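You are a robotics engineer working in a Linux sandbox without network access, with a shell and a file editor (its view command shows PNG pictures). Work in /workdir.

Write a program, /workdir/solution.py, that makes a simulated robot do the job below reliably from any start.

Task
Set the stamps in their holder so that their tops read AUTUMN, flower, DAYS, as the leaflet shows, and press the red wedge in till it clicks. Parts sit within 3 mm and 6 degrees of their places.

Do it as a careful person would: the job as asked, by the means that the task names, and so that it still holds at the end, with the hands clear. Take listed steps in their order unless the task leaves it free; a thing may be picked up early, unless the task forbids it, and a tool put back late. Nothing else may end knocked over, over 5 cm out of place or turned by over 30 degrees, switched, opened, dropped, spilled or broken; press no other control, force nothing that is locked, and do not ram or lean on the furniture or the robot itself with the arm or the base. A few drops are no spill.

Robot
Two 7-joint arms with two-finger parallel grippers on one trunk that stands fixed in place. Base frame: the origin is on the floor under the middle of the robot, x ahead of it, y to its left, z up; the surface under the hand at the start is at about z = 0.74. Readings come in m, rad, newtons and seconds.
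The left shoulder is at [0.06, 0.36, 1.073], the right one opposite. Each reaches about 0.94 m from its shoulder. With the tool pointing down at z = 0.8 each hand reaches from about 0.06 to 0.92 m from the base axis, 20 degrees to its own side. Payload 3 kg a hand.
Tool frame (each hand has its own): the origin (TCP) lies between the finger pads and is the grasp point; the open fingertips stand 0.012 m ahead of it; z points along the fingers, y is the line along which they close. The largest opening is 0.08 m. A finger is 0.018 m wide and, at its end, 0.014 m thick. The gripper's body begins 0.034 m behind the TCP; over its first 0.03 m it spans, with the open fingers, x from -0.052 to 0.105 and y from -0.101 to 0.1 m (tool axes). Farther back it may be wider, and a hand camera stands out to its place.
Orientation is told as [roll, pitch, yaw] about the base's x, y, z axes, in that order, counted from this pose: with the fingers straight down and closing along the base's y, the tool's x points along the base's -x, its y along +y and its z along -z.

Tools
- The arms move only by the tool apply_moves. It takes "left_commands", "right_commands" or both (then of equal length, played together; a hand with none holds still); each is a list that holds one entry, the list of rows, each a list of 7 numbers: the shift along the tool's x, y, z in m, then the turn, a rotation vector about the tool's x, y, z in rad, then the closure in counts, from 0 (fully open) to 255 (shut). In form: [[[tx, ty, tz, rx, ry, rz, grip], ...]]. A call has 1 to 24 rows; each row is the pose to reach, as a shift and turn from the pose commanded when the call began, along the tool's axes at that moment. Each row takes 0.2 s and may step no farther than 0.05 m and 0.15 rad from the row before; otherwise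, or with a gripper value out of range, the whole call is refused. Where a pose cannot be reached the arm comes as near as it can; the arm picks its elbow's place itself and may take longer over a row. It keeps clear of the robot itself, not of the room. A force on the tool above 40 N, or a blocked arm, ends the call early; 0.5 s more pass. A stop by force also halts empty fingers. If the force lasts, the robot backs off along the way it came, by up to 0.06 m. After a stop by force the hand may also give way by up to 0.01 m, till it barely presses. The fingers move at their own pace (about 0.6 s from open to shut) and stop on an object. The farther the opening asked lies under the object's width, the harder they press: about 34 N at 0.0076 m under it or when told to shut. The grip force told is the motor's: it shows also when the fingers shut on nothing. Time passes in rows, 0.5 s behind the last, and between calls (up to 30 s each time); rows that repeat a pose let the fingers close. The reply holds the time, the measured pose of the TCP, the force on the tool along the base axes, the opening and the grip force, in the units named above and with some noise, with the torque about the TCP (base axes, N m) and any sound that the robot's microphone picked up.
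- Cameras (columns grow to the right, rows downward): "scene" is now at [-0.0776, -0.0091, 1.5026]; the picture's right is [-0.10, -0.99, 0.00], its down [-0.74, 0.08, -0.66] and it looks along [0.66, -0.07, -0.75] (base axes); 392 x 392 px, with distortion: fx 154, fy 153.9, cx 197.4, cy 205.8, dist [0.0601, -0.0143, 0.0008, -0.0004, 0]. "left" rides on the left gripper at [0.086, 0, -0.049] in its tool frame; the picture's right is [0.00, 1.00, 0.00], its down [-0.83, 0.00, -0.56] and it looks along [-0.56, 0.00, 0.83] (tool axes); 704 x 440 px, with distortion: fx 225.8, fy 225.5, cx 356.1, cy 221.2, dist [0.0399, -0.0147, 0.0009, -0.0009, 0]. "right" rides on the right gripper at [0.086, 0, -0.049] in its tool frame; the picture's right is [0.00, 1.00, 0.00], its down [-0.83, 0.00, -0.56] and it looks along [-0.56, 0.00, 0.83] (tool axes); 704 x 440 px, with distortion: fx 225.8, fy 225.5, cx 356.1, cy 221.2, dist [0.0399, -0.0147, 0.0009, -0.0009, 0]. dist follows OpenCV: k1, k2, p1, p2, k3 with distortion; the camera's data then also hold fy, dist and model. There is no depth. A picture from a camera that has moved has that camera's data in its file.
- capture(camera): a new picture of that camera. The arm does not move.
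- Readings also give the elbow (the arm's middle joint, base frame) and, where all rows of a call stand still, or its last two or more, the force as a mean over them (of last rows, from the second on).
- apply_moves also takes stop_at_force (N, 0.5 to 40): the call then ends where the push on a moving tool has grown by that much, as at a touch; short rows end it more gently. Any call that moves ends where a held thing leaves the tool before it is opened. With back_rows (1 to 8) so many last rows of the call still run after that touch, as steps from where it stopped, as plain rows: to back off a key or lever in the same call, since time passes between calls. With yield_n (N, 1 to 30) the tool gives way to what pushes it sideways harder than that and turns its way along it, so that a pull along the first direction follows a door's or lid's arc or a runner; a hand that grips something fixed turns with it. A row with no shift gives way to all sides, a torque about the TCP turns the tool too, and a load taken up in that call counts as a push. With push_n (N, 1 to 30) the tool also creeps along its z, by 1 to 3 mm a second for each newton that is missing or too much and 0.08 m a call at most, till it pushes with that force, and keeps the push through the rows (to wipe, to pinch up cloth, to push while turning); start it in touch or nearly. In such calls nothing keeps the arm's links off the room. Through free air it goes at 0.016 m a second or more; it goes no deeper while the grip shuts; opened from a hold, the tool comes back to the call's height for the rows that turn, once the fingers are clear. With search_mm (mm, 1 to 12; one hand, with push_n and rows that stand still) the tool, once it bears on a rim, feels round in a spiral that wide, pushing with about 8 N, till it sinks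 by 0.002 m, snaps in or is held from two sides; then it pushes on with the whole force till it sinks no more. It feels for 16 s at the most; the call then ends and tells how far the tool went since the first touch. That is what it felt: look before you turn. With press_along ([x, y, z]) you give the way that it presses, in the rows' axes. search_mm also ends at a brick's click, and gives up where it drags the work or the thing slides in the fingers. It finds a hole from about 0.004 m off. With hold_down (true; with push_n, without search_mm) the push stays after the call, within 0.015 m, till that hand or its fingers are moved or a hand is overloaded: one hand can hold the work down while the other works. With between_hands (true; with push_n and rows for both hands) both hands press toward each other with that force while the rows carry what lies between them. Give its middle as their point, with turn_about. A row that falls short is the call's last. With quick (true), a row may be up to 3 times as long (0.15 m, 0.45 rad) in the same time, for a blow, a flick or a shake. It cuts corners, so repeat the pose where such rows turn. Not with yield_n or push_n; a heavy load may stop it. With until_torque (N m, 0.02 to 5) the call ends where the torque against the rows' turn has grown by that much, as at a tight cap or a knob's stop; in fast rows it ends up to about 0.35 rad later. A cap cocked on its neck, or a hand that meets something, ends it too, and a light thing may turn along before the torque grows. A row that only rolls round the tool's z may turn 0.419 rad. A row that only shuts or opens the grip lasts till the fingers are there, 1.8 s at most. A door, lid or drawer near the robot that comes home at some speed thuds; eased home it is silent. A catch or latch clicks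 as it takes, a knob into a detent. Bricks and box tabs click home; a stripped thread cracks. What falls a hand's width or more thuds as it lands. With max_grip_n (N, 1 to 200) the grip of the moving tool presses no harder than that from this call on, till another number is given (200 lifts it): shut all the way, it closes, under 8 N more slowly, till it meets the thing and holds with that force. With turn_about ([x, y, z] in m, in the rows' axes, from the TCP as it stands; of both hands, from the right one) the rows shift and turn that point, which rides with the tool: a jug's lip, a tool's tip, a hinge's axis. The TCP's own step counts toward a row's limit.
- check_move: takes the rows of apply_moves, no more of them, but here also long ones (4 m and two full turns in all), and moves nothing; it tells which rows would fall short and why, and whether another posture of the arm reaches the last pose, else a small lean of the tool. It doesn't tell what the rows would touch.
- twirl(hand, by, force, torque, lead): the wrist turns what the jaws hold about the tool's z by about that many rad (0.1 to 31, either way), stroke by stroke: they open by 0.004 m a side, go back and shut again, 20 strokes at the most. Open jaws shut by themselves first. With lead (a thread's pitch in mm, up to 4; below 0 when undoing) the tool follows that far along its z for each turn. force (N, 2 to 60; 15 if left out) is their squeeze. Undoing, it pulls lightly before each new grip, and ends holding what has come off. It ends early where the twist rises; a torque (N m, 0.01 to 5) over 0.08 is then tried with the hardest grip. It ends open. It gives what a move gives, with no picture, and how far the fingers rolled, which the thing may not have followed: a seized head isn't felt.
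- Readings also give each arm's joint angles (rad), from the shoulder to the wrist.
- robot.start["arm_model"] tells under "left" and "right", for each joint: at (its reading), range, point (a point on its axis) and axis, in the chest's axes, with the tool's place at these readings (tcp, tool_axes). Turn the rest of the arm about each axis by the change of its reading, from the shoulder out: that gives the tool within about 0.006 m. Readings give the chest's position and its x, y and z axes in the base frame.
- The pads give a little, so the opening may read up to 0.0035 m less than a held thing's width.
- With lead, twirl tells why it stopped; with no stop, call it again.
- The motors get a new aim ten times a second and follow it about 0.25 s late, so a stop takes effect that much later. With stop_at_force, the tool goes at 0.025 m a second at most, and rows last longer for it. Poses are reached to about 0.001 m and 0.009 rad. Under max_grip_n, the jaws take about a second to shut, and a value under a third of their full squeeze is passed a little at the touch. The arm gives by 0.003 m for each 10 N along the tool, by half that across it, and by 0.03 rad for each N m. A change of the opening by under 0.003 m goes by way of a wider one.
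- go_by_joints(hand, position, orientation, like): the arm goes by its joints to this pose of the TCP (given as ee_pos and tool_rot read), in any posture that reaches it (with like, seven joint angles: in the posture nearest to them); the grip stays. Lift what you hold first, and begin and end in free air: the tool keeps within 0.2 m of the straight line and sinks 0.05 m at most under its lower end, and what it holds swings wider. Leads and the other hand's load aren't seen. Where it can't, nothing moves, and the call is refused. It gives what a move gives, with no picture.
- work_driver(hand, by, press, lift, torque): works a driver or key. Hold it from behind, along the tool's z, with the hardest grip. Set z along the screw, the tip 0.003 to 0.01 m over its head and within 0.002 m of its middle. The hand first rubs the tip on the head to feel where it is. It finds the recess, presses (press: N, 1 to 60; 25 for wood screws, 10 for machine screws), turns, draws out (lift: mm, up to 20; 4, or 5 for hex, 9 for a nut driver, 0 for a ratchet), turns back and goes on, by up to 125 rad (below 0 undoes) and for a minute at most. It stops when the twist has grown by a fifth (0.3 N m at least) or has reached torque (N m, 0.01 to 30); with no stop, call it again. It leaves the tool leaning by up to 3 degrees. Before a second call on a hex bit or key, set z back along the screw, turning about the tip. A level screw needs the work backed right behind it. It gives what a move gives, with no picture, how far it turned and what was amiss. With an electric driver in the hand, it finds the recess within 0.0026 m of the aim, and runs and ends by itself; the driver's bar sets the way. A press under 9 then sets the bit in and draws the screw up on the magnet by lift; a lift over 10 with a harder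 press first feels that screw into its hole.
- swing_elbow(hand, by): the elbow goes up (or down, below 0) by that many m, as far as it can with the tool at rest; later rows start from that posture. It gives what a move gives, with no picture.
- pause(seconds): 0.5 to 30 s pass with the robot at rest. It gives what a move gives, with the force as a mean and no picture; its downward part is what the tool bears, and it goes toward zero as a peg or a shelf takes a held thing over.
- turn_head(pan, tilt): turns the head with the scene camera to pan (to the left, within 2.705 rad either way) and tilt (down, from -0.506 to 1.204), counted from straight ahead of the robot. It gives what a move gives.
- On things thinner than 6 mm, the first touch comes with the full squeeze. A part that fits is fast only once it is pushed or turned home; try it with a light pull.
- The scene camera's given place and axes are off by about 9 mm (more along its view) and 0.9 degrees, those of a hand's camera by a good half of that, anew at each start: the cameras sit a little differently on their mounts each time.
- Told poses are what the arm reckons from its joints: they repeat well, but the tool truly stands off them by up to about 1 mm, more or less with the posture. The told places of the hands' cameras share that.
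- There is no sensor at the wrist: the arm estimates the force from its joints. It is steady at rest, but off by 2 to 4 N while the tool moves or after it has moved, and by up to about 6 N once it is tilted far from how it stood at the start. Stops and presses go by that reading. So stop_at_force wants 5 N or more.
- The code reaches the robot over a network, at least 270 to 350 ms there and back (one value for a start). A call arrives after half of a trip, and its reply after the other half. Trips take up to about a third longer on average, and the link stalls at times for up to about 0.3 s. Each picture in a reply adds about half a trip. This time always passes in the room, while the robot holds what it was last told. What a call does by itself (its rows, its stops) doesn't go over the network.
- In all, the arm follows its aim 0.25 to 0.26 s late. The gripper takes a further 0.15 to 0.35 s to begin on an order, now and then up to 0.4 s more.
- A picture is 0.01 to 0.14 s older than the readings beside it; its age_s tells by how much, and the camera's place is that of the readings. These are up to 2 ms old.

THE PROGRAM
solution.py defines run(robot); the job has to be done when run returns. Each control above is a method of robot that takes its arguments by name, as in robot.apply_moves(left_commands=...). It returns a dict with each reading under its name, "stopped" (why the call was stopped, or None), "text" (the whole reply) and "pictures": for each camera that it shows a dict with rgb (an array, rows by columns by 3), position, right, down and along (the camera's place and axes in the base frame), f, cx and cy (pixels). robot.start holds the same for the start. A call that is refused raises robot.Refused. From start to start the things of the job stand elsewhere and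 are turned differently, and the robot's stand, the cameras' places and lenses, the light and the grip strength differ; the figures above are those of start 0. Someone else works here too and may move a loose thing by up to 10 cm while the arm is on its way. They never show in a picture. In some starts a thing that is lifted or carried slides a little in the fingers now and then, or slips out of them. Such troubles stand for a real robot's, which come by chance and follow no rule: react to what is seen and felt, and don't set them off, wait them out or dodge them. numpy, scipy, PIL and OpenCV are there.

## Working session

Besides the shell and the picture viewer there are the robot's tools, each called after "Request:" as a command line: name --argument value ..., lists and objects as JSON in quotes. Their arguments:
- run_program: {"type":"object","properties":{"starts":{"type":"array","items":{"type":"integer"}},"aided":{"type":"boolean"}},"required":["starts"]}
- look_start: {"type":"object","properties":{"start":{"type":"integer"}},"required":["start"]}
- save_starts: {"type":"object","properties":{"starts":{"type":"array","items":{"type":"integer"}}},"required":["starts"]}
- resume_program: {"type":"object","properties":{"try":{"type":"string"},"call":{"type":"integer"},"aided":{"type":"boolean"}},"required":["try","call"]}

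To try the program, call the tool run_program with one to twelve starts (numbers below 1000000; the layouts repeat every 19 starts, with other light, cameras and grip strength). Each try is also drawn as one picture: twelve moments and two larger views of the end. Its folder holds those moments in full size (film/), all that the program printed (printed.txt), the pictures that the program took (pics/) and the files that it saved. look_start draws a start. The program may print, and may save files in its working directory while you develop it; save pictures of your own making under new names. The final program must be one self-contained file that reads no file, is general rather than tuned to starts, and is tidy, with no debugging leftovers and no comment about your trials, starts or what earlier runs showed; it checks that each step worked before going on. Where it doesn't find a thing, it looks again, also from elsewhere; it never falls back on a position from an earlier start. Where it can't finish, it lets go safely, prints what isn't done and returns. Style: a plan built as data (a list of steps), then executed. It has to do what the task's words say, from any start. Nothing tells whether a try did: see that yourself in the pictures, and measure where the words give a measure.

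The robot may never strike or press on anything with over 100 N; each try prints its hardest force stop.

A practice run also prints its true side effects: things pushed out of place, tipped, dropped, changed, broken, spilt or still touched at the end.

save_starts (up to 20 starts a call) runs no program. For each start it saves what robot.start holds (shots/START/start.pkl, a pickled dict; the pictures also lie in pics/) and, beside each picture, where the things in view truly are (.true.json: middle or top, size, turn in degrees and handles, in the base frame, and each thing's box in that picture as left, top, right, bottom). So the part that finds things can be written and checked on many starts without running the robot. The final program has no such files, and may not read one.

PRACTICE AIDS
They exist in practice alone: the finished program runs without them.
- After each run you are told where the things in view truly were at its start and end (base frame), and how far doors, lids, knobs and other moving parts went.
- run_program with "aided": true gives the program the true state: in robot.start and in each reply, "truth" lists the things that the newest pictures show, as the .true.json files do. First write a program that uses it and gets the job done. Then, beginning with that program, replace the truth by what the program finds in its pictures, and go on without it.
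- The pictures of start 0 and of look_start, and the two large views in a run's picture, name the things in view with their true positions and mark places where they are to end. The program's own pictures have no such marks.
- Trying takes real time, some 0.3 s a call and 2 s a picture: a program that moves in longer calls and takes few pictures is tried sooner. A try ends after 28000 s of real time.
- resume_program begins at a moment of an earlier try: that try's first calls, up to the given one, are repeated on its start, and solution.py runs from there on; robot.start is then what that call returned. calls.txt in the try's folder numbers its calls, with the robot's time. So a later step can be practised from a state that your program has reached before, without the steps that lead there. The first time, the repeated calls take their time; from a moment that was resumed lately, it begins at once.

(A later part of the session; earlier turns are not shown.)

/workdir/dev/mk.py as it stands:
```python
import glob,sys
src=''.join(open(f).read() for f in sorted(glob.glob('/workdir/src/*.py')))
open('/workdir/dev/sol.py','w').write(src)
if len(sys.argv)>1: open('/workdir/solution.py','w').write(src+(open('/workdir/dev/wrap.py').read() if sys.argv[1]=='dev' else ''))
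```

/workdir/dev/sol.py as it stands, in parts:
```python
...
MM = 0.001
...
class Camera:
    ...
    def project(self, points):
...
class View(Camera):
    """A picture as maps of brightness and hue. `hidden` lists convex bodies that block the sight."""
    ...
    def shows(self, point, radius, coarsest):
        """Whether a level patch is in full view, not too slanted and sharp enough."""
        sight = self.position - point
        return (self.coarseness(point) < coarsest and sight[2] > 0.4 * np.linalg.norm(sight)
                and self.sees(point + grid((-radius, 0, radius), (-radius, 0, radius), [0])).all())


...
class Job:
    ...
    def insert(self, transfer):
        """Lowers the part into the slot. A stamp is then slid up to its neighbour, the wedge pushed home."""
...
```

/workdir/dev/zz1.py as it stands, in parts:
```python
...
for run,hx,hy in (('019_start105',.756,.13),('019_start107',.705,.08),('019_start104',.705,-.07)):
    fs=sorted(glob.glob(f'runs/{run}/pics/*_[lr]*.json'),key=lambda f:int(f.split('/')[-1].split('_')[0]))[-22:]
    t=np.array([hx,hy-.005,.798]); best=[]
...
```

Request:
run_program --starts '[108,109,110,111,112,113,114,115,116,117,118,119]'

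```text
start 108: the program ran to its end; ended at 493 s after 306 calls; force stops 0; side effects: none; picture: runs/020_start108/film.png
truly, at the start (base frame, m): letter a stamp middle [0.57, 0.192, 0.776], turned -11.0 degrees; letter a stamp middle [0.524, 0.271, 0.776], turned -26.0 degrees; letter d stamp middle [0.699, 0.317, 0.776], turned -148.0 degrees; letter m stamp middle [0.759, 0.054, 0.776], turned -59.0 degrees; letter n stamp middle [0.705, 0.389, 0.776], turned 78.0 degrees; letter s stamp middle [0.508, 0.04, 0.776], turned -141.0 degrees; letter t stamp middle [0.647, -0.138, 0.776], turned 99.0 degrees; letter u stamp middle [0.51, -0.172, 0.776], turned -96.0 degrees; letter u stamp middle [0.628, 0.143, 0.776], turned -4.0 degrees; letter y stamp middle [0.54, -0.221, 0.776], turned -93.0 degrees; flower stamp middle [0.643, -0.023, 0.776], turned -99.0 degrees; locking wedge middle [0.622, 0.035, 0.776], turned 29.0 degrees; letter o stamp middle [0.53, 0.23, 0.776], turned -104.0 degrees; letter e stamp middle [0.585, 0.34, 0.776], turned -98.0 degrees; letter r stamp middle [0.64, -0.07, 0.776], turned -81.0 degrees; stamp holder middle [0.705, 0.08, 0.768], turned -90.0 degrees
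truly, at the end (base frame, m): letter a stamp middle [0.705, 0.177, 0.78], turned -90.0 degrees; letter a stamp middle [0.705, 0.033, 0.78], turned -90.0 degrees; letter d stamp middle [0.705, 0.051, 0.78], turned -90.0 degrees; letter m stamp middle [0.705, 0.105, 0.78], turned -90.0 degrees; letter n stamp middle [0.705, 0.087, 0.78], turned 90.0 degrees; letter s stamp middle [0.705, -0.005, 0.78], turned -90.0 degrees; letter t stamp middle [0.705, 0.141, 0.78], turned -90.0 degrees; letter u stamp middle [0.705, 0.123, 0.78], turned -90.0 degrees; letter u stamp middle [0.705, 0.159, 0.78], turned -90.0 degrees; letter y stamp middle [0.705, 0.014, 0.78], turned -90.0 degrees; flower stamp middle [0.705, 0.069, 0.78], turned -90.0 degrees; locking wedge middle [0.705, -0.02, 0.783], turned -90.0 degrees; cloth middle [0.624, 0.583, 0.746], its own corners [[0.486, 0.685, 0.743], [0.485, 0.478, 0.745], [0.775, 0.503, 0.741], [0.762, 0.641, 0.741]], 59% lying open; letter o stamp middle [0.53, 0.23, 0.776], turned -104.0 degrees
The stamps are set and the wedge has clicked.

start 109: the program ran to its end; ended at 647 s after 379 calls; force stops 0; side effects: none; picture: runs/020_start109/film.png
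truly, at the start (base frame, m): letter a stamp middle [0.596, 0.468, 0.776], turned -109.0 degrees; letter a stamp middle [0.48, 0.297, 0.776], turned -128.0 degrees; letter d stamp middle [0.633, 0.212, 0.776], turned -14.0 degrees; letter m stamp middle [0.631, 0.161, 0.776], turned 67.0 degrees; letter n stamp middle [0.479, 0.009, 0.776], turned -76.0 degrees; letter s stamp middle [0.663, -0.21, 0.776], turned -13.0 degrees; letter t stamp middle [0.607, 0.026, 0.776], turned 155.0 degrees; letter u stamp middle [0.773, 0.029, 0.776], turned 57.0 degrees; letter u stamp middle [0.486, -0.144, 0.776], turned 122.0 degrees; letter y stamp middle [0.415, 0.07, 0.751], turned -114.0 degrees; flower stamp middle [0.438, 0.172, 0.749], turned 132.0 degrees; locking wedge middle [0.555, 0.119, 0.776], turned 169.0 degrees; letter e stamp middle [0.585, 0.39, 0.776], turned -98.0 degrees; letter o stamp middle [0.53, 0.28, 0.776], turned -104.0 degrees; letter r stamp middle [0.64, -0.02, 0.776], turned -81.0 degrees; stamp project board middle [0.63, 0.13, 0.755], turned -90.0 degrees
truly, at the end (base frame, m): letter a stamp middle [0.705, 0.083, 0.78], turned -90.0 degrees; letter a stamp middle [0.706, 0.227, 0.78], turned -90.0 degrees; letter d stamp middle [0.705, 0.101, 0.78], turned -90.0 degrees; letter m stamp middle [0.705, 0.155, 0.78], turned -90.0 degrees; letter n stamp middle [0.705, 0.137, 0.78], turned -90.0 degrees; letter s stamp middle [0.706, 0.045, 0.78], turned -89.0 degrees; letter t stamp middle [0.705, 0.191, 0.78], turned -90.0 degrees; letter u stamp middle [0.705, 0.209, 0.78], turned -90.0 degrees; letter u stamp middle [0.705, 0.173, 0.78], turned -90.0 degrees; letter y stamp middle [0.705, 0.064, 0.78], turned -91.0 degrees; flower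 stamp middle [0.705, 0.119, 0.78], turned 90.0 degrees; locking wedge middle [0.705, 0.03, 0.783], turned -90.0 degrees; letter o stamp middle [0.53, 0.28, 0.776], turned -104.0 degrees
The stamps are set and the wedge has clicked.

start 110: the program ran to its end; ended at 503 s after 282 calls; force stops 0; side effects: none; picture: runs/020_start110/film.png
truly, at the start (base frame, m): letter a stamp middle [0.587, 0.128, 0.776], turned -13.0 degrees; letter a stamp middle [0.521, 0.068, 0.776], turned 34.0 degrees; letter d stamp middle [0.61, -0.053, 0.776], turned -101.0 degrees; letter m stamp middle [0.711, 0.138, 0.776], turned -121.0 degrees; letter n stamp middle [0.557, -0.128, 0.776], turned 60.0 degrees; letter s stamp middle [0.528, -0.076, 0.776], turned -11.0 degrees; letter t stamp middle [0.443, -0.029, 0.758], turned -27.0 degrees; letter u stamp middle [0.667, 0.149, 0.776], turned -19.0 degrees; letter u stamp middle [0.522, -0.252, 0.776], turned 93.0 degrees; letter y stamp middle [0.509, 0.026, 0.776], turned -132.0 degrees; flower stamp middle [0.544, -0.349, 0.776], turned 64.0 degrees; locking wedge middle [0.622, 0.068, 0.776], turned -27.0 degrees; letter e stamp middle [0.585, 0.24, 0.776], turned -98.0 degrees; letter o stamp middle [0.53, 0.13, 0.776], turned -104.0 degrees; letter r stamp middle [0.64, -0.17, 0.776], turned -81.0 degrees; stamp project board middle [0.63, -0.02, 0.755], turned -90.0 degrees
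truly, at the end (base frame, m): letter a stamp middle [0.706, 0.078, 0.78], turned -90.0 degrees; letter a stamp middle [0.706, -0.066, 0.78], turned -90.0 degrees; letter d stamp middle [0.706, -0.048, 0.78], turned -90.0 degrees; letter m stamp middle [0.706, 0.006, 0.78], turned -90.0 degrees; letter n stamp middle [0.706, -0.012, 0.78], turned 90.0 degrees; letter s stamp middle [0.705, -0.103, 0.78], turned -90.0 degrees; letter t stamp middle [0.706, 0.042, 0.78], turned -90.0 degrees; letter u stamp middle [0.706, 0.06, 0.78], turned -90.0 degrees; letter u stamp middle [0.706, 0.024, 0.78], turned -90.0 degrees; letter y stamp middle [0.705, -0.085, 0.78], turned -91.0 degrees; flower stamp middle [0.704, -0.03, 0.782], turned 90.0 degrees; locking wedge middle [0.705, -0.119, 0.783], turned 90.0 degrees; cloth middle [0.624, 0.483, 0.746], its own corners [[0.486, 0.585, 0.743], [0.485, 0.378, 0.745], [0.775, 0.403, 0.741], [0.761, 0.542, 0.741]], 59% lying open; letter e stamp middle [0.585, 0.24, 0.776], turned -98.0 degrees
The stamps are set and the wedge has clicked.

start 111: the program ran to its end; ended at 568 s after 336 calls; force stops 0; side effects: none; picture: runs/020_start111/film.png
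truly, at the start (base frame, m): letter a stamp middle [0.636, 0.326, 0.776], turned -102.0 degrees; letter a stamp middle [0.484, 0.117, 0.776], turned 0.0 degrees; letter d stamp middle [0.61, 0.371, 0.776], turned 151.0 degrees; letter m stamp middle [0.759, 0.182, 0.776], turned -37.0 degrees; letter n stamp middle [0.565, 0.109, 0.776], turned -30.0 degrees; letter s stamp middle [0.575, -0.231, 0.776], turned 128.0 degrees; letter t stamp middle [0.674, -0.288, 0.776], turned -95.0 degrees; letter u stamp middle [0.531, -0.22, 0.776], turned 34.0 degrees; letter u stamp middle [0.707, -0.247, 0.776], turned -152.0 degrees; letter y stamp middle [0.56, 0.036, 0.776], turned 144.0 degrees; flower stamp middle [0.6, 0.064, 0.776], turned 121.0 degrees; locking wedge middle [0.775, -0.102, 0.776], turned 70.0 degrees; letter e stamp middle [0.585, 0.29, 0.776], turned -98.0 degrees; letter o stamp middle [0.53, 0.18, 0.776], turned -104.0 degrees; letter r stamp middle [0.64, -0.12, 0.776], turned -81.0 degrees; stamp project board middle [0.63, 0.03, 0.755], turned -90.0 degrees
truly, at the end (base frame, m): letter a stamp middle [0.705, 0.128, 0.78], turned -90.0 degrees; letter a stamp middle [0.705, -0.017, 0.78], turned -90.0 degrees; letter d stamp middle [0.705, 0.002, 0.78], turned -90.0 degrees; letter m stamp middle [0.705, 0.056, 0.78], turned -90.0 degrees; letter n stamp middle [0.705, 0.038, 0.78], turned -90.0 degrees; letter s stamp middle [0.705, -0.054, 0.78], turned -89.0 degrees; letter t stamp middle [0.705, 0.092, 0.78], turned -90.0 degrees; letter u stamp middle [0.704, 0.074, 0.78], turned -90.0 degrees; letter u stamp middle [0.705, 0.11, 0.78], turned -90.0 degrees; letter y stamp middle [0.705, -0.035, 0.78], turned -90.0 degrees; flower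 stamp middle [0.705, 0.02, 0.78], turned 90.0 degrees; locking wedge middle [0.705, -0.069, 0.783], turned 91.0 degrees; cloth middle [0.624, 0.533, 0.746], its own corners [[0.486, 0.635, 0.743], [0.485, 0.428, 0.745], [0.775, 0.453, 0.741], [0.761, 0.592, 0.741]], 59% lying open; letter e stamp middle [0.585, 0.29, 0.776], turned -98.0 degrees; letter o stamp middle [0.53, 0.18, 0.776], turned -104.0 degrees
Trying again: stopped in row 10 (left hand): the held thing left the tool; the commanded pose is now the measured one
The stamps are set and the wedge has clicked.

start 112: the program ran to its end; ended at 658 s after 378 calls; force stops 0; side effects: none; picture: runs/020_start112/film.png
truly, at the start (base frame, m): letter a stamp middle [0.544, 0.222, 0.776], turned -72.0 degrees; letter a stamp middle [0.545, -0.024, 0.776], turned 32.0 degrees; letter d stamp middle [0.468, 0.022, 0.776], turned 98.0 degrees; letter m stamp middle [0.639, 0.032, 0.776], turned 67.0 degrees; letter n stamp middle [0.493, 0.199, 0.776], turned -17.0 degrees; letter s stamp middle [0.486, -0.262, 0.776], turned 116.0 degrees; letter t stamp middle [0.543, -0.299, 0.776], turned 94.0 degrees; letter u stamp middle [0.735, -0.212, 0.776], turned -170.0 degrees; letter u stamp middle [0.601, -0.379, 0.758], turned -109.0 degrees; letter y stamp middle [0.613, -0.105, 0.776], turned -146.0 degrees; flower stamp middle [0.492, -0.152, 0.776], turned -118.0 degrees; locking wedge middle [0.562, -0.096, 0.776], turned -120.0 degrees; letter e stamp middle [0.585, 0.24, 0.776], turned -98.0 degrees; letter o stamp middle [0.53, 0.13, 0.776], turned -104.0 degrees; letter r stamp middle [0.64, -0.17, 0.776], turned -81.0 degrees; stamp project board middle [0.63,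 -0.02, 0.755], turned -90.0 degrees
truly, at the end (base frame, m): letter a stamp middle [0.706, 0.078, 0.78], turned -90.0 degrees; letter a stamp middle [0.706, -0.067, 0.78], turned -90.0 degrees; letter d stamp middle [0.706, -0.049, 0.78], turned -90.0 degrees; letter m stamp middle [0.706, 0.006, 0.78], turned -90.0 degrees; letter n stamp middle [0.705, -0.012, 0.78], turned -90.0 degrees; letter s stamp middle [0.705, -0.104, 0.78], turned -90.0 degrees; letter t stamp middle [0.706, 0.042, 0.78], turned -90.0 degrees; letter u stamp middle [0.706, 0.06, 0.78], turned -90.0 degrees; letter u stamp middle [0.706, 0.024, 0.78], turned -90.0 degrees; letter y stamp middle [0.705, -0.086, 0.78], turned -91.0 degrees; flower stamp middle [0.706, -0.031, 0.78], turned -90.0 degrees; locking wedge middle [0.705, -0.12, 0.783], turned -90.0 degrees; cloth middle [0.624, 0.483, 0.746], its own corners [[0.486, 0.585, 0.743], [0.485, 0.378, 0.745], [0.775, 0.403, 0.741], [0.762, 0.541, 0.741]], 59% lying open; letter e stamp middle [0.585, 0.24, 0.776], turned -98.0 degrees
Trying again: no grip on the flower
The stamps are set and the wedge has clicked.

start 113: the program ran to its end; ended at 915 s after 484 calls; force stops 0; side effects: none; picture: runs/020_start113/film.png
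truly, at the start (base frame, m): letter a stamp middle [0.809, 0.286, 0.776], turned -15.0 degrees; letter a stamp middle [0.856, 0.05, 0.776], turned -18.0 degrees; letter d stamp middle [0.65, -0.057, 0.776], turned -178.0 degrees; letter m stamp middle [0.684, -0.035, 0.776], turned -159.0 degrees; letter n stamp middle [0.688, 0.325, 0.776], turned -89.0 degrees; letter s stamp middle [0.605, 0.06, 0.776], turned 42.0 degrees; letter t stamp middle [0.594, -0.007, 0.776], turned 159.0 degrees; letter u stamp middle [0.765, -0.206, 0.776], turned 81.0 degrees; letter u stamp middle [0.672, 0.055, 0.776], turned 46.0 degrees; letter y stamp middle [0.608, -0.059, 0.776], turned -3.0 degrees; flower stamp middle [0.688, -0.382, 0.749], turned 134.0 degrees; locking wedge middle [0.786, -0.277, 0.776], turned -38.0 degrees; letter e stamp middle [0.685, 0.29, 0.776], turned -98.0 degrees; letter o stamp middle [0.63, 0.18, 0.776], turned -104.0 degrees; letter r stamp middle [0.74, -0.12, 0.776], turned -81.0 degrees; cloth middle [0.724, 0.533, 0.746], its own corners [[0.586, 0.635, 0.743], [0.585, 0.428, 0.745], [0.875, 0.453, 0.741], [0.862, 0.591, 0.741]], 59% lying open
truly, at the end (base frame, m): letter a stamp middle [0.805, -0.017, 0.78], turned -90.0 degrees; letter a stamp middle [0.806, 0.128, 0.78], turned -90.0 degrees; letter d stamp middle [0.805, 0.001, 0.78], turned -90.0 degrees; letter m stamp middle [0.806, 0.056, 0.78], turned -90.0 degrees; letter n stamp middle [0.805, 0.038, 0.78], turned -90.0 degrees; letter s stamp middle [0.806, -0.053, 0.78], turned -90.0 degrees; letter t stamp middle [0.806, 0.092, 0.78], turned -90.0 degrees; letter u stamp middle [0.806, 0.074, 0.78], turned -90.0 degrees; letter u stamp middle [0.806, 0.11, 0.78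], turned -90.0 degrees; letter y stamp middle [0.806, -0.035, 0.78], turned -90.0 degrees; flower stamp middle [0.805, 0.02, 0.78], turned -90.0 degrees; locking wedge middle [0.805, -0.07, 0.783], turned 91.0 degrees
Trying again: stopped in row 15 (right hand): the held thing left the tool; the commanded pose is now the measured one
The stamps are set and the wedge has clicked.

start 114: the program ran to its end; ended at 736 s after 406 calls; force stops 0; side effects: none; picture: runs/020_start114/film.png
truly, at the start (base frame, m): letter a stamp middle [0.78, 0.281, 0.776], turned 69.0 degrees; letter a stamp middle [0.565, 0.006, 0.776], turned 122.0 degrees; letter d stamp middle [0.468, -0.113, 0.749], turned 81.0 degrees; letter m stamp middle [0.771, 0.242, 0.776], turned 151.0 degrees; letter n stamp middle [0.826, -0.112, 0.776], turned 147.0 degrees; letter s stamp middle [0.785, -0.232, 0.776], turned -163.0 degrees; letter t stamp middle [0.612, -0.09, 0.776], turned -39.0 degrees; letter u stamp middle [0.844, -0.043, 0.776], turned 74.0 degrees; letter u stamp middle [0.785, -0.286, 0.776], turned -60.0 degrees; letter y stamp middle [0.818, -0.19, 0.776], turned 89.0 degrees; flower stamp middle [0.745, -0.389, 0.749], turned 80.0 degrees; locking wedge middle [0.663, -0.075, 0.776], turned -121.0 degrees; letter e stamp middle [0.635, 0.24, 0.776], turned -98.0 degrees; letter o stamp middle [0.58, 0.13, 0.776], turned -104.0 degrees; letter r stamp middle [0.69, -0.17, 0.776], turned -81.0 degrees; cloth middle [0.674, 0.483, 0.746], its own corners [[0.536, 0.586, 0.743], [0.535, 0.378, 0.745], [0.825, 0.403, 0.741], [0.811, 0.542, 0.741]], 59% lying open
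truly, at the end (base frame, m): letter a stamp middle [0.754, 0.077, 0.78], turned -90.0 degrees; letter a stamp middle [0.754, -0.068, 0.78], turned -90.0 degrees; letter d stamp middle [0.755, -0.049, 0.78], turned -90.0 degrees; letter m stamp middle [0.755, 0.005, 0.78], turned -90.0 degrees; letter n stamp middle [0.755, -0.013, 0.78], turned -90.0 degrees; letter s stamp middle [0.755, -0.105, 0.78], turned -90.0 degrees; letter t stamp middle [0.754, 0.041, 0.78], turned -90.0 degrees; letter u stamp middle [0.754, 0.059, 0.78], turned -90.0 degrees; letter u stamp middle [0.755, 0.023, 0.78], turned -90.0 degrees; letter y stamp middle [0.754, -0.087, 0.78], turned -89.0 degrees; flower stamp middle [0.755, -0.031, 0.78], turned 90.0 degrees; locking wedge middle [0.755, -0.12, 0.783], turned -90.0 degrees; cloth middle [0.674, 0.483, 0.746], its own corners [[0.536, 0.586, 0.743], [0.535, 0.378, 0.745], [0.825, 0.403, 0.741], [0.811, 0.542, 0.741]], 59% lying open; letter e stamp middle [0.635, 0.24, 0.776], turned -98.0 degrees
The stamps are set and the wedge has clicked.

start 115: the program ran to its end; ended at 623 s after 352 calls; force stops 0; side effects: none; picture: runs/020_start115/film.png
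truly, at the start (base frame, m): letter a stamp middle [0.557, 0.215, 0.776], turned 126.0 degrees; letter a stamp middle [0.814, -0.061, 0.776], turned -74.0 degrees; letter d stamp middle [0.671, 0.064, 0.776], turned -177.0 degrees; letter m stamp middle [0.644, -0.031, 0.776], turned -147.0 degrees; letter n stamp middle [0.696, -0.078, 0.776], turned -43.0 degrees; letter s stamp middle [0.823, 0.007, 0.776], turned 144.0 degrees; letter t stamp middle [0.794, -0.299, 0.776], turned 117.0 degrees; letter u stamp middle [0.653, -0.248, 0.776], turned 28.0 degrees; letter u stamp middle [0.533, -0.252, 0.776], turned 26.0 degrees; letter y stamp middle [0.555, -0.081, 0.776], turned -9.0 degrees; flower stamp middle [0.676, -0.357, 0.776], turned 115.0 degrees; locking wedge middle [0.586, 0.012, 0.776], turned 68.0 degrees; letter e stamp middle [0.635, 0.24, 0.776], turned -98.0 degrees; letter o stamp middle [0.58, 0.13, 0.776], turned -104.0 degrees; letter r stamp middle [0.69, -0.17, 0.776], turned -81.0 degrees; stamp holder middle [0.755, -0.02, 0.768], turned -90.0 degrees
truly, at the end (base frame, m): letter a stamp middle [0.755, -0.067, 0.78], turned -90.0 degrees; letter a stamp middle [0.755, 0.077, 0.78], turned -90.0 degrees; letter d stamp middle [0.755, -0.049, 0.78], turned -90.0 degrees; letter m stamp middle [0.755, 0.005, 0.78], turned -90.0 degrees; letter n stamp middle [0.755, -0.013, 0.78], turned -90.0 degrees; letter s stamp middle [0.755, -0.105, 0.78], turned -90.0 degrees; letter t stamp middle [0.755, 0.041, 0.78], turned -90.0 degrees; letter u stamp middle [0.755, 0.059, 0.78], turned -90.0 degrees; letter u stamp middle [0.755, 0.023, 0.78], turned -90.0 degrees; letter y stamp middle [0.755, -0.085, 0.78], turned -90.0 degrees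; flower stamp middle [0.755, -0.031, 0.78], turned 90.0 degrees; locking wedge middle [0.755, -0.12, 0.783], turned 90.0 degrees; cloth middle [0.674, 0.483, 0.746], its own corners [[0.536, 0.585, 0.743], [0.535, 0.378, 0.745], [0.825, 0.403, 0.741], [0.812, 0.541, 0.741]], 59% lying open; letter e stamp middle [0.635, 0.24, 0.776], turned -98.0 degrees
The stamps are set and the wedge has clicked.

start 116: the program ran to its end; ended at 942 s after 574 calls; force stops 0; side effects: none; picture: runs/020_start116/film.png
truly, at the start (base frame, m): letter a stamp middle [0.613, 0.168, 0.776], turned 71.0 degrees; letter a stamp middle [0.644, 0.034, 0.776], turned 30.0 degrees; letter d stamp middle [0.614, 0.342, 0.776], turned -27.0 degrees; letter m stamp middle [0.561, 0.186, 0.776], turned -95.0 degrees; letter n stamp middle [0.685, 0.33, 0.776], turned -141.0 degrees; letter s stamp middle [0.597, -0.041, 0.776], turned -22.0 degrees; letter t stamp middle [0.63, -0.251, 0.751], turned 173.0 degrees; letter u stamp middle [0.505, 0.14, 0.776], turned 38.0 degrees; letter u stamp middle [0.537, -0.042, 0.776], turned 114.0 degrees; letter y stamp middle [0.58, 0.036, 0.776], turned -8.0 degrees; flower stamp middle [0.769, 0.106, 0.776], turned -63.0 degrees; locking wedge middle [0.446, -0.023, 0.758], turned 152.0 degrees; letter o stamp middle [0.53, 0.28, 0.776], turned -104.0 degrees; letter e stamp middle [0.585, 0.39, 0.776], turned -98.0 degrees; stamp project board middle [0.63, 0.13, 0.755], turned -90.0 degrees; letter r stamp middle [0.64, -0.02, 0.776], turned -81.0 degrees
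truly, at the end (base frame, m): letter a stamp middle [0.705, 0.084, 0.78], turned -90.0 degrees; letter a stamp middle [0.706, 0.228, 0.78], turned -90.0 degrees; letter d stamp middle [0.706, 0.102, 0.78], turned -90.0 degrees; letter m stamp middle [0.705, 0.156, 0.78], turned -90.0 degrees; letter n stamp middle [0.705, 0.138, 0.78], turned -90.0 degrees; letter s stamp middle [0.705, 0.046, 0.78], turned -90.0 degrees; letter t stamp middle [0.706, 0.192, 0.78], turned -90.0 degrees; letter u stamp middle [0.706, 0.21, 0.78], turned -90.0 degrees; letter u stamp middle [0.705, 0.174, 0.78], turned -90.0 degrees; letter y stamp middle [0.705, 0.065, 0.78], turned -90.0 degrees; flower stamp middle [0.706, 0.12, 0.78], turned -90.0 degrees; locking wedge middle [0.705, 0.031, 0.783], turned 90.0 degrees; letter e stamp middle [0.585, 0.39, 0.776], turned -98.0 degrees; letter o stamp middle [0.53, 0.28, 0.776], turned -104.0 degrees; cloth middle [0.624, 0.633, 0.746], its own corners [[0.486, 0.735, 0.743], [0.485, 0.528, 0.745], [0.775, 0.553, 0.741], [0.761, 0.692, 0.741]], 59% lying open
Trying again: stopped in row 8 (right hand): the held thing left the tool; the commanded pose is now the measured one
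Trying again: the unread stamp slipped out of the fingers
Trying again: stopped in row 12 (left hand): the held thing left the tool; the commanded pose is now the measured one
Trying again: stopped in row 8 (left hand): the held thing left the tool; the commanded pose is now the measured one
Trying again: stopped in row 11 (left hand): the held thing left the tool; the commanded pose is now the measured one
The stamps are set and the wedge has clicked.

start 117: the program ran to its end; ended at 970 s after 523 calls; force stops 0; side effects: none; picture: runs/020_start117/film.png
truly, at the start (base frame, m): letter a stamp middle [0.574, 0.178, 0.776], turned 38.0 degrees; letter a stamp middle [0.69, -0.006, 0.776], turned -52.0 degrees; letter d stamp middle [0.854, 0.014, 0.776], turned 86.0 degrees; letter m stamp middle [0.513, 0.048, 0.751], turned -80.0 degrees; letter n stamp middle [0.669, -0.06, 0.776], turned 43.0 degrees; letter s stamp middle [0.782, -0.257, 0.776], turned -178.0 degrees; letter t stamp middle [0.61, -0.208, 0.776], turned -154.0 degrees; letter u stamp middle [0.591, -0.106, 0.776], turned 80.0 degrees; letter u stamp middle [0.751, -0.372, 0.749], turned 145.0 degrees; letter y stamp middle [0.537, -0.019, 0.758], turned 90.0 degrees; flower stamp middle [0.723, 0.045, 0.776], turned -69.0 degrees; locking wedge middle [0.766, -0.306, 0.776], turned -148.0 degrees; letter o stamp middle [0.63, 0.18, 0.776], turned -104.0 degrees; letter r stamp middle [0.74, -0.12, 0.776], turned -81.0 degrees; letter e stamp middle [0.685, 0.29, 0.776], turned -98.0 degrees; stamp project board middle [0.73, 0.03, 0.755], turned -90.0 degrees
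truly, at the end (base frame, m): letter a stamp middle [0.805, -0.017, 0.78], turned -90.0 degrees; letter a stamp middle [0.805, 0.128, 0.78], turned -90.0 degrees; letter d stamp middle [0.805, 0.001, 0.78], turned -90.0 degrees; letter m stamp middle [0.805, 0.056, 0.78], turned -90.0 degrees; letter n stamp middle [0.805, 0.038, 0.78], turned 90.0 degrees; letter s stamp middle [0.805, -0.054, 0.78], turned -90.0 degrees; letter t stamp middle [0.805, 0.092, 0.78], turned -90.0 degrees; letter u stamp middle [0.805, 0.11, 0.78], turned -90.0 degrees; letter u stamp middle [0.805, 0.074, 0.78], turned -90.0 degrees; letter y stamp middle [0.805, -0.035, 0.78], turned -90.0 degrees; flower stamp middle [0.805, 0.02, 0.78], turned -90.0 degrees; locking wedge middle [0.805, -0.069, 0.783], turned -90.0 degrees
Trying again: no grip on the unread stamp
The stamps are set and the wedge has clicked.

start 118: the program ran to its end; ended at 598 s after 332 calls; force stops 0; side effects: none; picture: runs/020_start118/film.png
truly, at the start (base frame, m): letter a stamp middle [0.629, 0.072, 0.776], turned -73.0 degrees; letter a stamp middle [0.553, -0.055, 0.776], turned 31.0 degrees; letter d stamp middle [0.706, 0.147, 0.776], turned -38.0 degrees; letter m stamp middle [0.757, 0.23, 0.776], turned -60.0 degrees; letter n stamp middle [0.745, -0.141, 0.776], turned -159.0 degrees; letter s stamp middle [0.821, -0.03, 0.776], turned 24.0 degrees; letter t stamp middle [0.816, -0.157, 0.776], turned -139.0 degrees; letter u stamp middle [0.841, -0.101, 0.776], turned -72.0 degrees; letter u stamp middle [0.6, -0.25, 0.776], turned -42.0 degrees; letter y stamp middle [0.582, -0.312, 0.776], turned -14.0 degrees; flower stamp middle [0.631, 0.196, 0.776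], turned 48.0 degrees; locking wedge middle [0.803, -0.222, 0.776], turned 158.0 degrees; letter o stamp middle [0.58, 0.18, 0.776], turned -104.0 degrees; letter e stamp middle [0.635, 0.29, 0.776], turned -98.0 degrees; stamp project board middle [0.68, 0.03, 0.755], turned -90.0 degrees; stamp holder middle [0.755, 0.03, 0.768], turned -90.0 degrees
truly, at the end (base frame, m): letter a stamp middle [0.755, 0.128, 0.78], turned -90.0 degrees; letter a stamp middle [0.755, -0.017, 0.78], turned -90.0 degrees; letter d stamp middle [0.755, 0.002, 0.78], turned -90.0 degrees; letter m stamp middle [0.755, 0.056, 0.78], turned -90.0 degrees; letter n stamp middle [0.755, 0.038, 0.78], turned -90.0 degrees; letter s stamp middle [0.755, -0.053, 0.78], turned -89.0 degrees; letter t stamp middle [0.755, 0.092, 0.78], turned -90.0 degrees; letter u stamp middle [0.755, 0.11, 0.78], turned -90.0 degrees; letter u stamp middle [0.755, 0.074, 0.78], turned -90.0 degrees; letter y stamp middle [0.755, -0.035, 0.78], turned -90.0 degrees; flower stamp middle [0.755, 0.02, 0.78], turned 90.0 degrees; locking wedge middle [0.755, -0.069, 0.783], turned -89.0 degrees; cloth middle [0.674, 0.533, 0.746], its own corners [[0.536, 0.636, 0.743], [0.535, 0.428, 0.745], [0.825, 0.453, 0.741], [0.811, 0.592, 0.741]], 59% lying open; letter e stamp middle [0.635, 0.29, 0.776], turned -98.0 degrees
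The stamps are set and the wedge has clicked.

start 119: the program ran to its end; ended at 748 s after 427 calls; force stops 0; side effects: none; picture: runs/020_start119/film.png
truly, at the start (base frame, m): letter a stamp middle [0.754, -0.145, 0.776], turned -133.0 degrees; letter a stamp middle [0.66, -0.133, 0.776], turned 62.0 degrees; letter d stamp middle [0.573, -0.162, 0.776], turned -61.0 degrees; letter m stamp middle [0.757, 0.139, 0.776], turned 86.0 degrees; letter n stamp middle [0.692, -0.06, 0.776], turned -15.0 degrees; letter s stamp middle [0.673, -0.324, 0.776], turned -119.0 degrees; letter t stamp middle [0.736, -0.028, 0.776], turned -139.0 degrees; letter u stamp middle [0.567, -0.301, 0.776], turned -60.0 degrees; letter u stamp middle [0.798, -0.231, 0.776], turned 139.0 degrees; letter y stamp middle [0.676, -0.389, 0.776], turned 63.0 degrees; flower stamp middle [0.85, -0.036, 0.776], turned 111.0 degrees; locking wedge middle [0.878, -0.111, 0.776], turned -164.0 degrees; letter o stamp middle [0.63, 0.08, 0.776], turned -104.0 degrees; letter r stamp middle [0.74, -0.22, 0.776], turned -81.0 degrees; letter e stamp middle [0.685, 0.19, 0.776], turned -98.0 degrees; stamp project board middle [0.73, -0.07, 0.755], turned -90.0 degrees
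truly, at the end (base frame, m): letter a stamp middle [0.806, 0.028, 0.78], turned -90.0 degrees; letter a stamp middle [0.805, -0.117, 0.78], turned -90.0 degrees; letter d stamp middle [0.805, -0.099, 0.78], turned -90.0 degrees; letter m stamp middle [0.806, -0.044, 0.78], turned -90.0 degrees; letter n stamp middle [0.805, -0.062, 0.78], turned -90.0 degrees; letter s stamp middle [0.805, -0.155, 0.78], turned -90.0 degrees; letter t stamp middle [0.806, -0.008, 0.78], turned -90.0 degrees; letter u stamp middle [0.805, -0.026, 0.78], turned -90.0 degrees; letter u stamp middle [0.805, 0.01, 0.78], turned -90.0 degrees; letter y stamp middle [0.806, -0.136, 0.78], turned -90.0 degrees; flower stamp middle [0.805, -0.081, 0.78], turned -90.0 degrees; locking wedge middle [0.806, -0.17, 0.783], turned -90.0 degrees
Trying again: stopped in row 9 (right hand): the held thing left the tool; the commanded pose is now the measured one
Trying again: stopped in row 12 (left hand): the held thing left the tool; the commanded pose is now the measured one
The stamps are set and the wedge has clicked.
```

```bash
cd /workdir && cat > dev/zz2.py <<'EOF'
import json,glob,sys,numpy as np,cv2
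sys.path.insert(0,'dev')
from sol import *
from PIL import Image
def load(f):
    d=json.load(open(f)); d={k:(np.array(v) if isinstance(v,list) else v) for k,v in d.items()}
    d['rgb']=np.array(Image.open(f[:-5]+'.png').convert('RGB')); return d
run=sys.argv[1]; t=np.array(eval(sys.argv[2])); n=int(sys.argv[3])
fs=sorted(glob.glob(f'runs/{run}/pics/*_[lr]*.json'),key=lambda f:int(f.split('/')[-1].split('_')[0]))
tiles=[]
for f in fs:
    d=load(f); v=View(d)
    if v.shows(t,.005,0.9*MM):
        u,w=v.project(t[None])[0]; r=int(0.04/np.linalg.norm(v.position-t)*225)
        im=cv2.resize(cv2.getRectSubPix(d['rgb'],(2*r,2*r),(float(u),float(w))),(300,300),interpolation=cv2.INTER_CUBIC)
        cv2.putText(im,f.split('/')[-1][:-5],(3,15),0,.5,(0,255,255),1); tiles.append(im)
tiles=tiles[-n:]; tiles+=[tiles[0]*0]*(-len(tiles)%4)
Image.fromarray(np.vstack([np.hstack(tiles[i:i+4]) for i in range(0,len(tiles),4)])).save('dev/zz2.png')
EOF
python3 dev/zz2.py 020_start110 "[0.705,-0.03,0.798]" 16; wc -l runs/020_start110/calls.txt; sed -n 150,152p runs/020_start110/calls.txt | cut -c1-250
```

```text
282 runs/020_start110/calls.txt
150 265.8 s apply_moves
151 268.9 s apply_moves
152 270.9 s apply_moves
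```

View /workdir/dev/zz2.png

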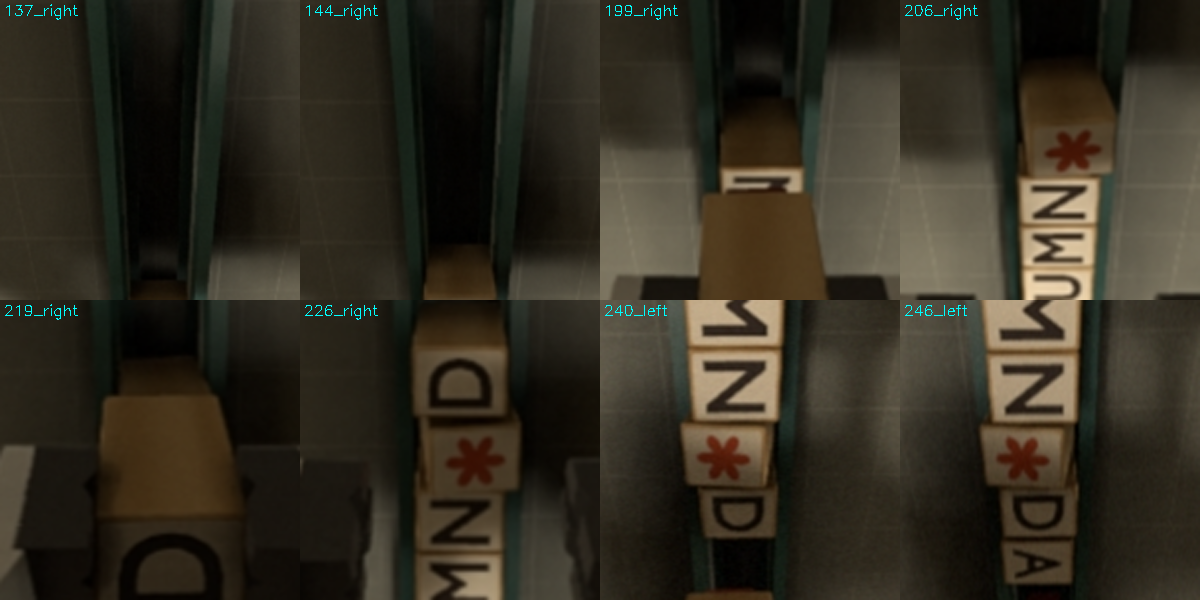

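```bash
cd /workdir && python3 dev/mk.py dev && grep -n capture runs/020_start110/calls.txt | sed -n 30,60p | tr '\n' ';' | cut -c1-900
```

```text
137:137 247.9 s capture;142:142 253.4 s capture;149:149 264.2 s capture;155:155 274.4 s capture;161:161 284.8 s capture;168:168 296.0 s capture;174:174 305.9 s capture;179:179 313.1 s capture;186:186 326.0 s capture;192:192 336.1 s capture;198:198 347.6 s capture;205:205 360.1 s capture;211:211 370.5 s capture;217:217 383.4 s capture;224:224 394.4 s capture;230:230 404.6 s capture;235:235 410.7 s capture;242:242 421.7 s capture;248:248 432.3 s capture;251:251 441.7 s capture;254:254 451.2 s capture;256:256 454.7 s capture;258:258 458.6 s capture;260:260 462.4 s capture;265:265 467.9 s capture;272:272 480.0 s capture;
```

Request:
run_program --starts '[110]' --aided true

```text
start 110: the program ran to its end; ended at 629 s after 338 calls; force stops 0; side effects: none; picture: runs/021_start110/film.png
truly, at the start (base frame, m): letter a stamp middle [0.587, 0.128, 0.776], turned -13.0 degrees; letter a stamp middle [0.521, 0.068, 0.776], turned 34.0 degrees; letter d stamp middle [0.61, -0.053, 0.776], turned -101.0 degrees; letter m stamp middle [0.711, 0.138, 0.776], turned -121.0 degrees; letter n stamp middle [0.557, -0.128, 0.776], turned 60.0 degrees; letter s stamp middle [0.528, -0.076, 0.776], turned -11.0 degrees; letter t stamp middle [0.443, -0.029, 0.758], turned -27.0 degrees; letter u stamp middle [0.667, 0.149, 0.776], turned -19.0 degrees; letter u stamp middle [0.522, -0.252, 0.776], turned 93.0 degrees; letter y stamp middle [0.509, 0.026, 0.776], turned -132.0 degrees; flower stamp middle [0.544, -0.349, 0.776], turned 64.0 degrees; locking wedge middle [0.622, 0.068, 0.776],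 turned -27.0 degrees; letter e stamp middle [0.585, 0.24, 0.776], turned -98.0 degrees; letter o stamp middle [0.53, 0.13, 0.776], turned -104.0 degrees; letter r stamp middle [0.64, -0.17, 0.776], turned -81.0 degrees; stamp project board middle [0.63, -0.02, 0.755], turned -90.0 degrees
truly, at the end (base frame, m): letter a stamp middle [0.706, 0.078, 0.78], turned -90.0 degrees; letter a stamp middle [0.705, -0.066, 0.78], turned -91.0 degrees; letter d stamp middle [0.705, -0.048, 0.78], turned -90.0 degrees; letter m stamp middle [0.705, 0.006, 0.78], turned -90.0 degrees; letter n stamp middle [0.705, -0.012, 0.78], turned 90.0 degrees; letter s stamp middle [0.704, -0.104, 0.78], turned -90.0 degrees; letter t stamp middle [0.705, 0.042, 0.78], turned -90.0 degrees; letter u stamp middle [0.705, 0.06, 0.78], turned -90.0 degrees; letter u stamp middle [0.706, 0.024, 0.78], turned -90.0 degrees; letter y stamp middle [0.705, -0.085, 0.78], turned -91.0 degrees; flower stamp middle [0.705, -0.03, 0.78], turned 90.0 degrees; locking wedge middle [0.705, -0.119, 0.783], turned 90.0 degrees; cloth middle [0.624, 0.483, 0.746], its own corners [[0.486, 0.585, 0.743], [0.485, 0.378, 0.745], [0.775, 0.403, 0.741], [0.761, 0.542, 0.741]], 59% lying open; letter e stamp middle [0.585, 0.24, 0.776], turned -98.0 degrees
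Trying again: stopped in row 14 (right hand): the held thing left the tool; the commanded pose is now the measured one
The stamps are set and the wedge has clicked.
```

```bash
cd /workdir && sed -n 192,206p runs/020_start110/calls.txt && cat > solution.py <<'EOF'
def run(robot):
    s = robot.start
    print({k: v for k, v in s.items() if k.startswith("right_") and "joint" not in k and "elbow" not in k}, str(s.get("stopped"))[:150])
    r = robot.capture(camera="right")
    for t in r["truth"]:
        if any(w in t["name"] for w in ("flower", "letter n", "holder")): print(t["name"], t["centre"], t["yaw"], t["tilt"], t.get("foot_top_z"))
EOF
```

```text
192 336.1 s capture
193 340.9 s apply_moves
194 341.3 s check_move
195 341.7 s check_move
196 343.0 s apply_moves
197 347.1 s apply_moves
198 347.6 s capture
199 348.4 s check_move
200 348.8 s check_move
201 350.0 s apply_moves
202 353.3 s apply_moves
203 354.8 s apply_moves
204 359.7 s apply_moves
205 360.1 s capture
206 361.6 s apply_moves
```

Request:
resume_program --try "020_start110" --call 200 --aided true

```text
start 110: the program ran to its end; ended at 350 s after 1 calls; force stops 0; side effects: none; picture: runs/022_start110/film.png
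truly, at the start (base frame, m): letter a stamp middle [0.587, 0.128, 0.776], turned -13.0 degrees; letter a stamp middle [0.521, 0.068, 0.776], turned 34.0 degrees; letter d stamp middle [0.61, -0.053, 0.776], turned -101.0 degrees; letter m stamp middle [0.711, 0.138, 0.776], turned -121.0 degrees; letter n stamp middle [0.557, -0.128, 0.776], turned 60.0 degrees; letter s stamp middle [0.528, -0.076, 0.776], turned -11.0 degrees; letter t stamp middle [0.443, -0.029, 0.758], turned -27.0 degrees; letter u stamp middle [0.667, 0.149, 0.776], turned -19.0 degrees; letter u stamp middle [0.522, -0.252, 0.776], turned 93.0 degrees; letter y stamp middle [0.509, 0.026, 0.776], turned -132.0 degrees; flower stamp middle [0.544, -0.349, 0.776], turned 64.0 degrees; locking wedge middle [0.622, 0.068, 0.776], turned -27.0 degrees; letter e stamp middle [0.585, 0.24, 0.776], turned -98.0 degrees; letter o stamp middle [0.53, 0.13, 0.776], turned -104.0 degrees; letter r stamp middle [0.64, -0.17, 0.776], turned -81.0 degrees; stamp project board middle [0.63, -0.02, 0.755], turned -90.0 degrees
truly, at the end (base frame, m): letter a stamp middle [0.706, 0.078, 0.78], turned -90.0 degrees; letter a stamp middle [0.521, 0.068, 0.776], turned 34.0 degrees; letter d stamp middle [0.706, -0.049, 0.78], turned -90.0 degrees; letter m stamp middle [0.706, 0.006, 0.78], turned -90.0 degrees; letter n stamp middle [0.706, -0.012, 0.78], turned 90.0 degrees; letter s stamp middle [0.528, -0.076, 0.776], turned -11.0 degrees; letter t stamp middle [0.706, 0.042, 0.78], turned -90.0 degrees; letter u stamp middle [0.706, 0.06, 0.78], turned -90.0 degrees; letter u stamp middle [0.706, 0.024, 0.78], turned -90.0 degrees; letter y stamp middle [0.509, 0.026, 0.776], turned -132.0 degrees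; flower stamp middle [0.704, -0.03, 0.782], turned 90.0 degrees; locking wedge middle [0.622, 0.068, 0.776], turned -27.0 degrees; letter o stamp middle [0.53, 0.13, 0.776], turned -104.0 degrees; stamp project board middle [0.63, -0.02, 0.755], turned -90.0 degrees; letter e stamp middle [0.585, 0.24, 0.776], turned -98.0 degrees; stamp holder middle [0.705, -0.019, 0.768], turned -90.0 degrees
{'right_ee_pos': [0.3485, -0.4989, 0.9988], 'right_tool_rot': [0.003, 0.002, 0.002], 'right_ft_force': [0.2, 1.4, -0.6], 'right_wrist_torque': [-0.32, 0.04, 0.22], 'right_width': 0.0315, 'right_grasp_force': 0.0} None
letter n stamp [0.706, -0.012, 0.78] 90.0 0 [0.762, 0.798]
flower stamp [0.704, -0.03, 0.782] 90.0 7 [0.763, 0.801]
stamp holder [0.705, -0.019, 0.768] -90.0 0 [0.758, 0.779]
```

```bash
cd /workdir && sed -n 161,168p runs/020_start110/calls.txt
```

```text
161 284.8 s capture
162 285.5 s check_move
163 286.0 s check_move
164 287.1 s apply_moves
165 290.4 s apply_moves
166 291.9 s apply_moves
167 295.6 s apply_moves
168 296.0 s capture
```

Request:
resume_program --try "020_start110" --call 163 --aided true

```text
start 110: the program ran to its end; ended at 287 s after 1 calls; force stops 0; side effects: none; picture: runs/023_start110/film.png
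truly, at the start (base frame, m): letter a stamp middle [0.587, 0.128, 0.776], turned -13.0 degrees; letter a stamp middle [0.521, 0.068, 0.776], turned 34.0 degrees; letter d stamp middle [0.61, -0.053, 0.776], turned -101.0 degrees; letter m stamp middle [0.711, 0.138, 0.776], turned -121.0 degrees; letter n stamp middle [0.557, -0.128, 0.776], turned 60.0 degrees; letter s stamp middle [0.528, -0.076, 0.776], turned -11.0 degrees; letter t stamp middle [0.443, -0.029, 0.758], turned -27.0 degrees; letter u stamp middle [0.667, 0.149, 0.776], turned -19.0 degrees; letter u stamp middle [0.522, -0.252, 0.776], turned 93.0 degrees; letter y stamp middle [0.509, 0.026, 0.776], turned -132.0 degrees; flower stamp middle [0.544, -0.349, 0.776], turned 64.0 degrees; locking wedge middle [0.622, 0.068, 0.776], turned -27.0 degrees; letter e stamp middle [0.585, 0.24, 0.776], turned -98.0 degrees; letter o stamp middle [0.53, 0.13, 0.776], turned -104.0 degrees; letter r stamp middle [0.64, -0.17, 0.776], turned -81.0 degrees; stamp project board middle [0.63, -0.02, 0.755], turned -90.0 degrees
truly, at the end (base frame, m): letter a stamp middle [0.705, 0.078, 0.78], turned -90.0 degrees; letter a stamp middle [0.521, 0.068, 0.776], turned 34.0 degrees; letter d stamp middle [0.61, -0.053, 0.776], turned -101.0 degrees; letter m stamp middle [0.705, 0.006, 0.78], turned -91.0 degrees; letter n stamp middle [0.705, -0.016, 0.78], turned 90.0 degrees; letter s stamp middle [0.528, -0.076, 0.776], turned -11.0 degrees; letter t stamp middle [0.705, 0.042, 0.78], turned -90.0 degrees; letter u stamp middle [0.705, 0.06, 0.78], turned -90.0 degrees; letter u stamp middle [0.705, 0.024, 0.78], turned -90.0 degrees; letter y stamp middle [0.509, 0.026, 0.776], turned -132.0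 degrees; flower stamp middle [0.544, -0.349, 0.776], turned 64.0 degrees; locking wedge middle [0.622, 0.068, 0.776], turned -27.0 degrees; letter r stamp middle [0.64, -0.17, 0.776], turned -81.0 degrees; stamp project board middle [0.63, -0.02, 0.755], turned -90.0 degrees; stamp holder middle [0.705, -0.019, 0.768], turned -90.0 degrees; cloth middle [0.624, 0.483, 0.746], its own corners [[0.486, 0.585, 0.743], [0.485, 0.378, 0.745], [0.775, 0.403, 0.741], [0.761, 0.542, 0.741]], 59% lying open
{'right_ee_pos': [0.5431, -0.3487, 0.847], 'right_tool_rot': [0.003, -0.005, 1.114], 'right_ft_force': [-1.3, 0.5, 0.8], 'right_wrist_torque': [-0.31, -0.08, 0.13], 'right_width': 0.0366, 'right_grasp_force': 0.0} None
letter n stamp [0.705, -0.016, 0.78] 90.0 0 [0.762, 0.798]
flower stamp [0.544, -0.349, 0.776] 64.0 0 [0.758, 0.794]
stamp holder [0.705, -0.019, 0.768] -90.0 0 [0.758, 0.779]
```

Request:
resume_program --try "020_start110" --call 165 --aided true

```text
start 110: the program ran to its end; ended at 291 s after 1 calls; force stops 0; side effects: none; picture: runs/024_start110/film.png
truly, at the start (base frame, m): letter a stamp middle [0.587, 0.128, 0.776], turned -13.0 degrees; letter a stamp middle [0.521, 0.068, 0.776], turned 34.0 degrees; letter d stamp middle [0.61, -0.053, 0.776], turned -101.0 degrees; letter m stamp middle [0.711, 0.138, 0.776], turned -121.0 degrees; letter n stamp middle [0.557, -0.128, 0.776], turned 60.0 degrees; letter s stamp middle [0.528, -0.076, 0.776], turned -11.0 degrees; letter t stamp middle [0.443, -0.029, 0.758], turned -27.0 degrees; letter u stamp middle [0.667, 0.149, 0.776], turned -19.0 degrees; letter u stamp middle [0.522, -0.252, 0.776], turned 93.0 degrees; letter y stamp middle [0.509, 0.026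, 0.776], turned -132.0 degrees; flower stamp middle [0.544, -0.349, 0.776], turned 64.0 degrees; locking wedge middle [0.622, 0.068, 0.776], turned -27.0 degrees; letter e stamp middle [0.585, 0.24, 0.776], turned -98.0 degrees; letter o stamp middle [0.53, 0.13, 0.776], turned -104.0 degrees; letter r stamp middle [0.64, -0.17, 0.776], turned -81.0 degrees; stamp project board middle [0.63, -0.02, 0.755], turned -90.0 degrees
truly, at the end (base frame, m): letter a stamp middle [0.705, 0.078, 0.78], turned -90.0 degrees; letter a stamp middle [0.521, 0.068, 0.776], turned 34.0 degrees; letter d stamp middle [0.61, -0.053, 0.776], turned -101.0 degrees; letter m stamp middle [0.705, 0.006, 0.78], turned -91.0 degrees; letter n stamp middle [0.705, -0.016, 0.78], turned 90.0 degrees; letter s stamp middle [0.528, -0.076, 0.776], turned -11.0 degrees; letter t stamp middle [0.705, 0.042, 0.78], turned -90.0 degrees; letter u stamp middle [0.705, 0.06, 0.78], turned -90.0 degrees; letter u stamp middle [0.705, 0.024, 0.78], turned -90.0 degrees; letter y stamp middle [0.509, 0.026, 0.776], turned -132.0 degrees; flower stamp middle [0.544, -0.349, 0.776], turned 64.0 degrees; locking wedge middle [0.622, 0.068, 0.776], turned -27.0 degrees; letter r stamp middle [0.64, -0.17, 0.776], turned -81.0 degrees; stamp project board middle [0.63, -0.02, 0.755], turned -90.0 degrees; stamp holder middle [0.705, -0.019, 0.768], turned -90.0 degrees; cloth middle [0.624, 0.483, 0.746], its own corners [[0.486, 0.585, 0.743], [0.485, 0.378, 0.745], [0.775, 0.403, 0.741], [0.761, 0.542, 0.741]], 59% lying open
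{'right_ee_pos': [0.5431, -0.3492, 0.792], 'right_tool_rot': [0.002, 0.0, 1.109], 'right_ft_force': [-0.1, -0.3, 1.0], 'right_wrist_torque': [-0.12, -0.05, 0.2], 'right_width': 0.0366, 'right_grasp_force': 0.0} None
letter n stamp [0.705, -0.016, 0.78] 90.0 0 [0.762, 0.798]
flower stamp [0.544, -0.349, 0.776] 64.0 0 [0.758, 0.794]
stamp holder [0.705, -0.019, 0.768] -90.0 0 [0.758, 0.779]
```

```bash
cd /workdir && sed -n 168,175p runs/020_start110/calls.txt
```

```text
168 296.0 s capture
169 297.5 s apply_moves
170 300.7 s apply_moves
171 302.7 s apply_moves
172 304.3 s apply_moves
173 305.6 s apply_moves
174 305.9 s capture
175 309.4 s check_move
```

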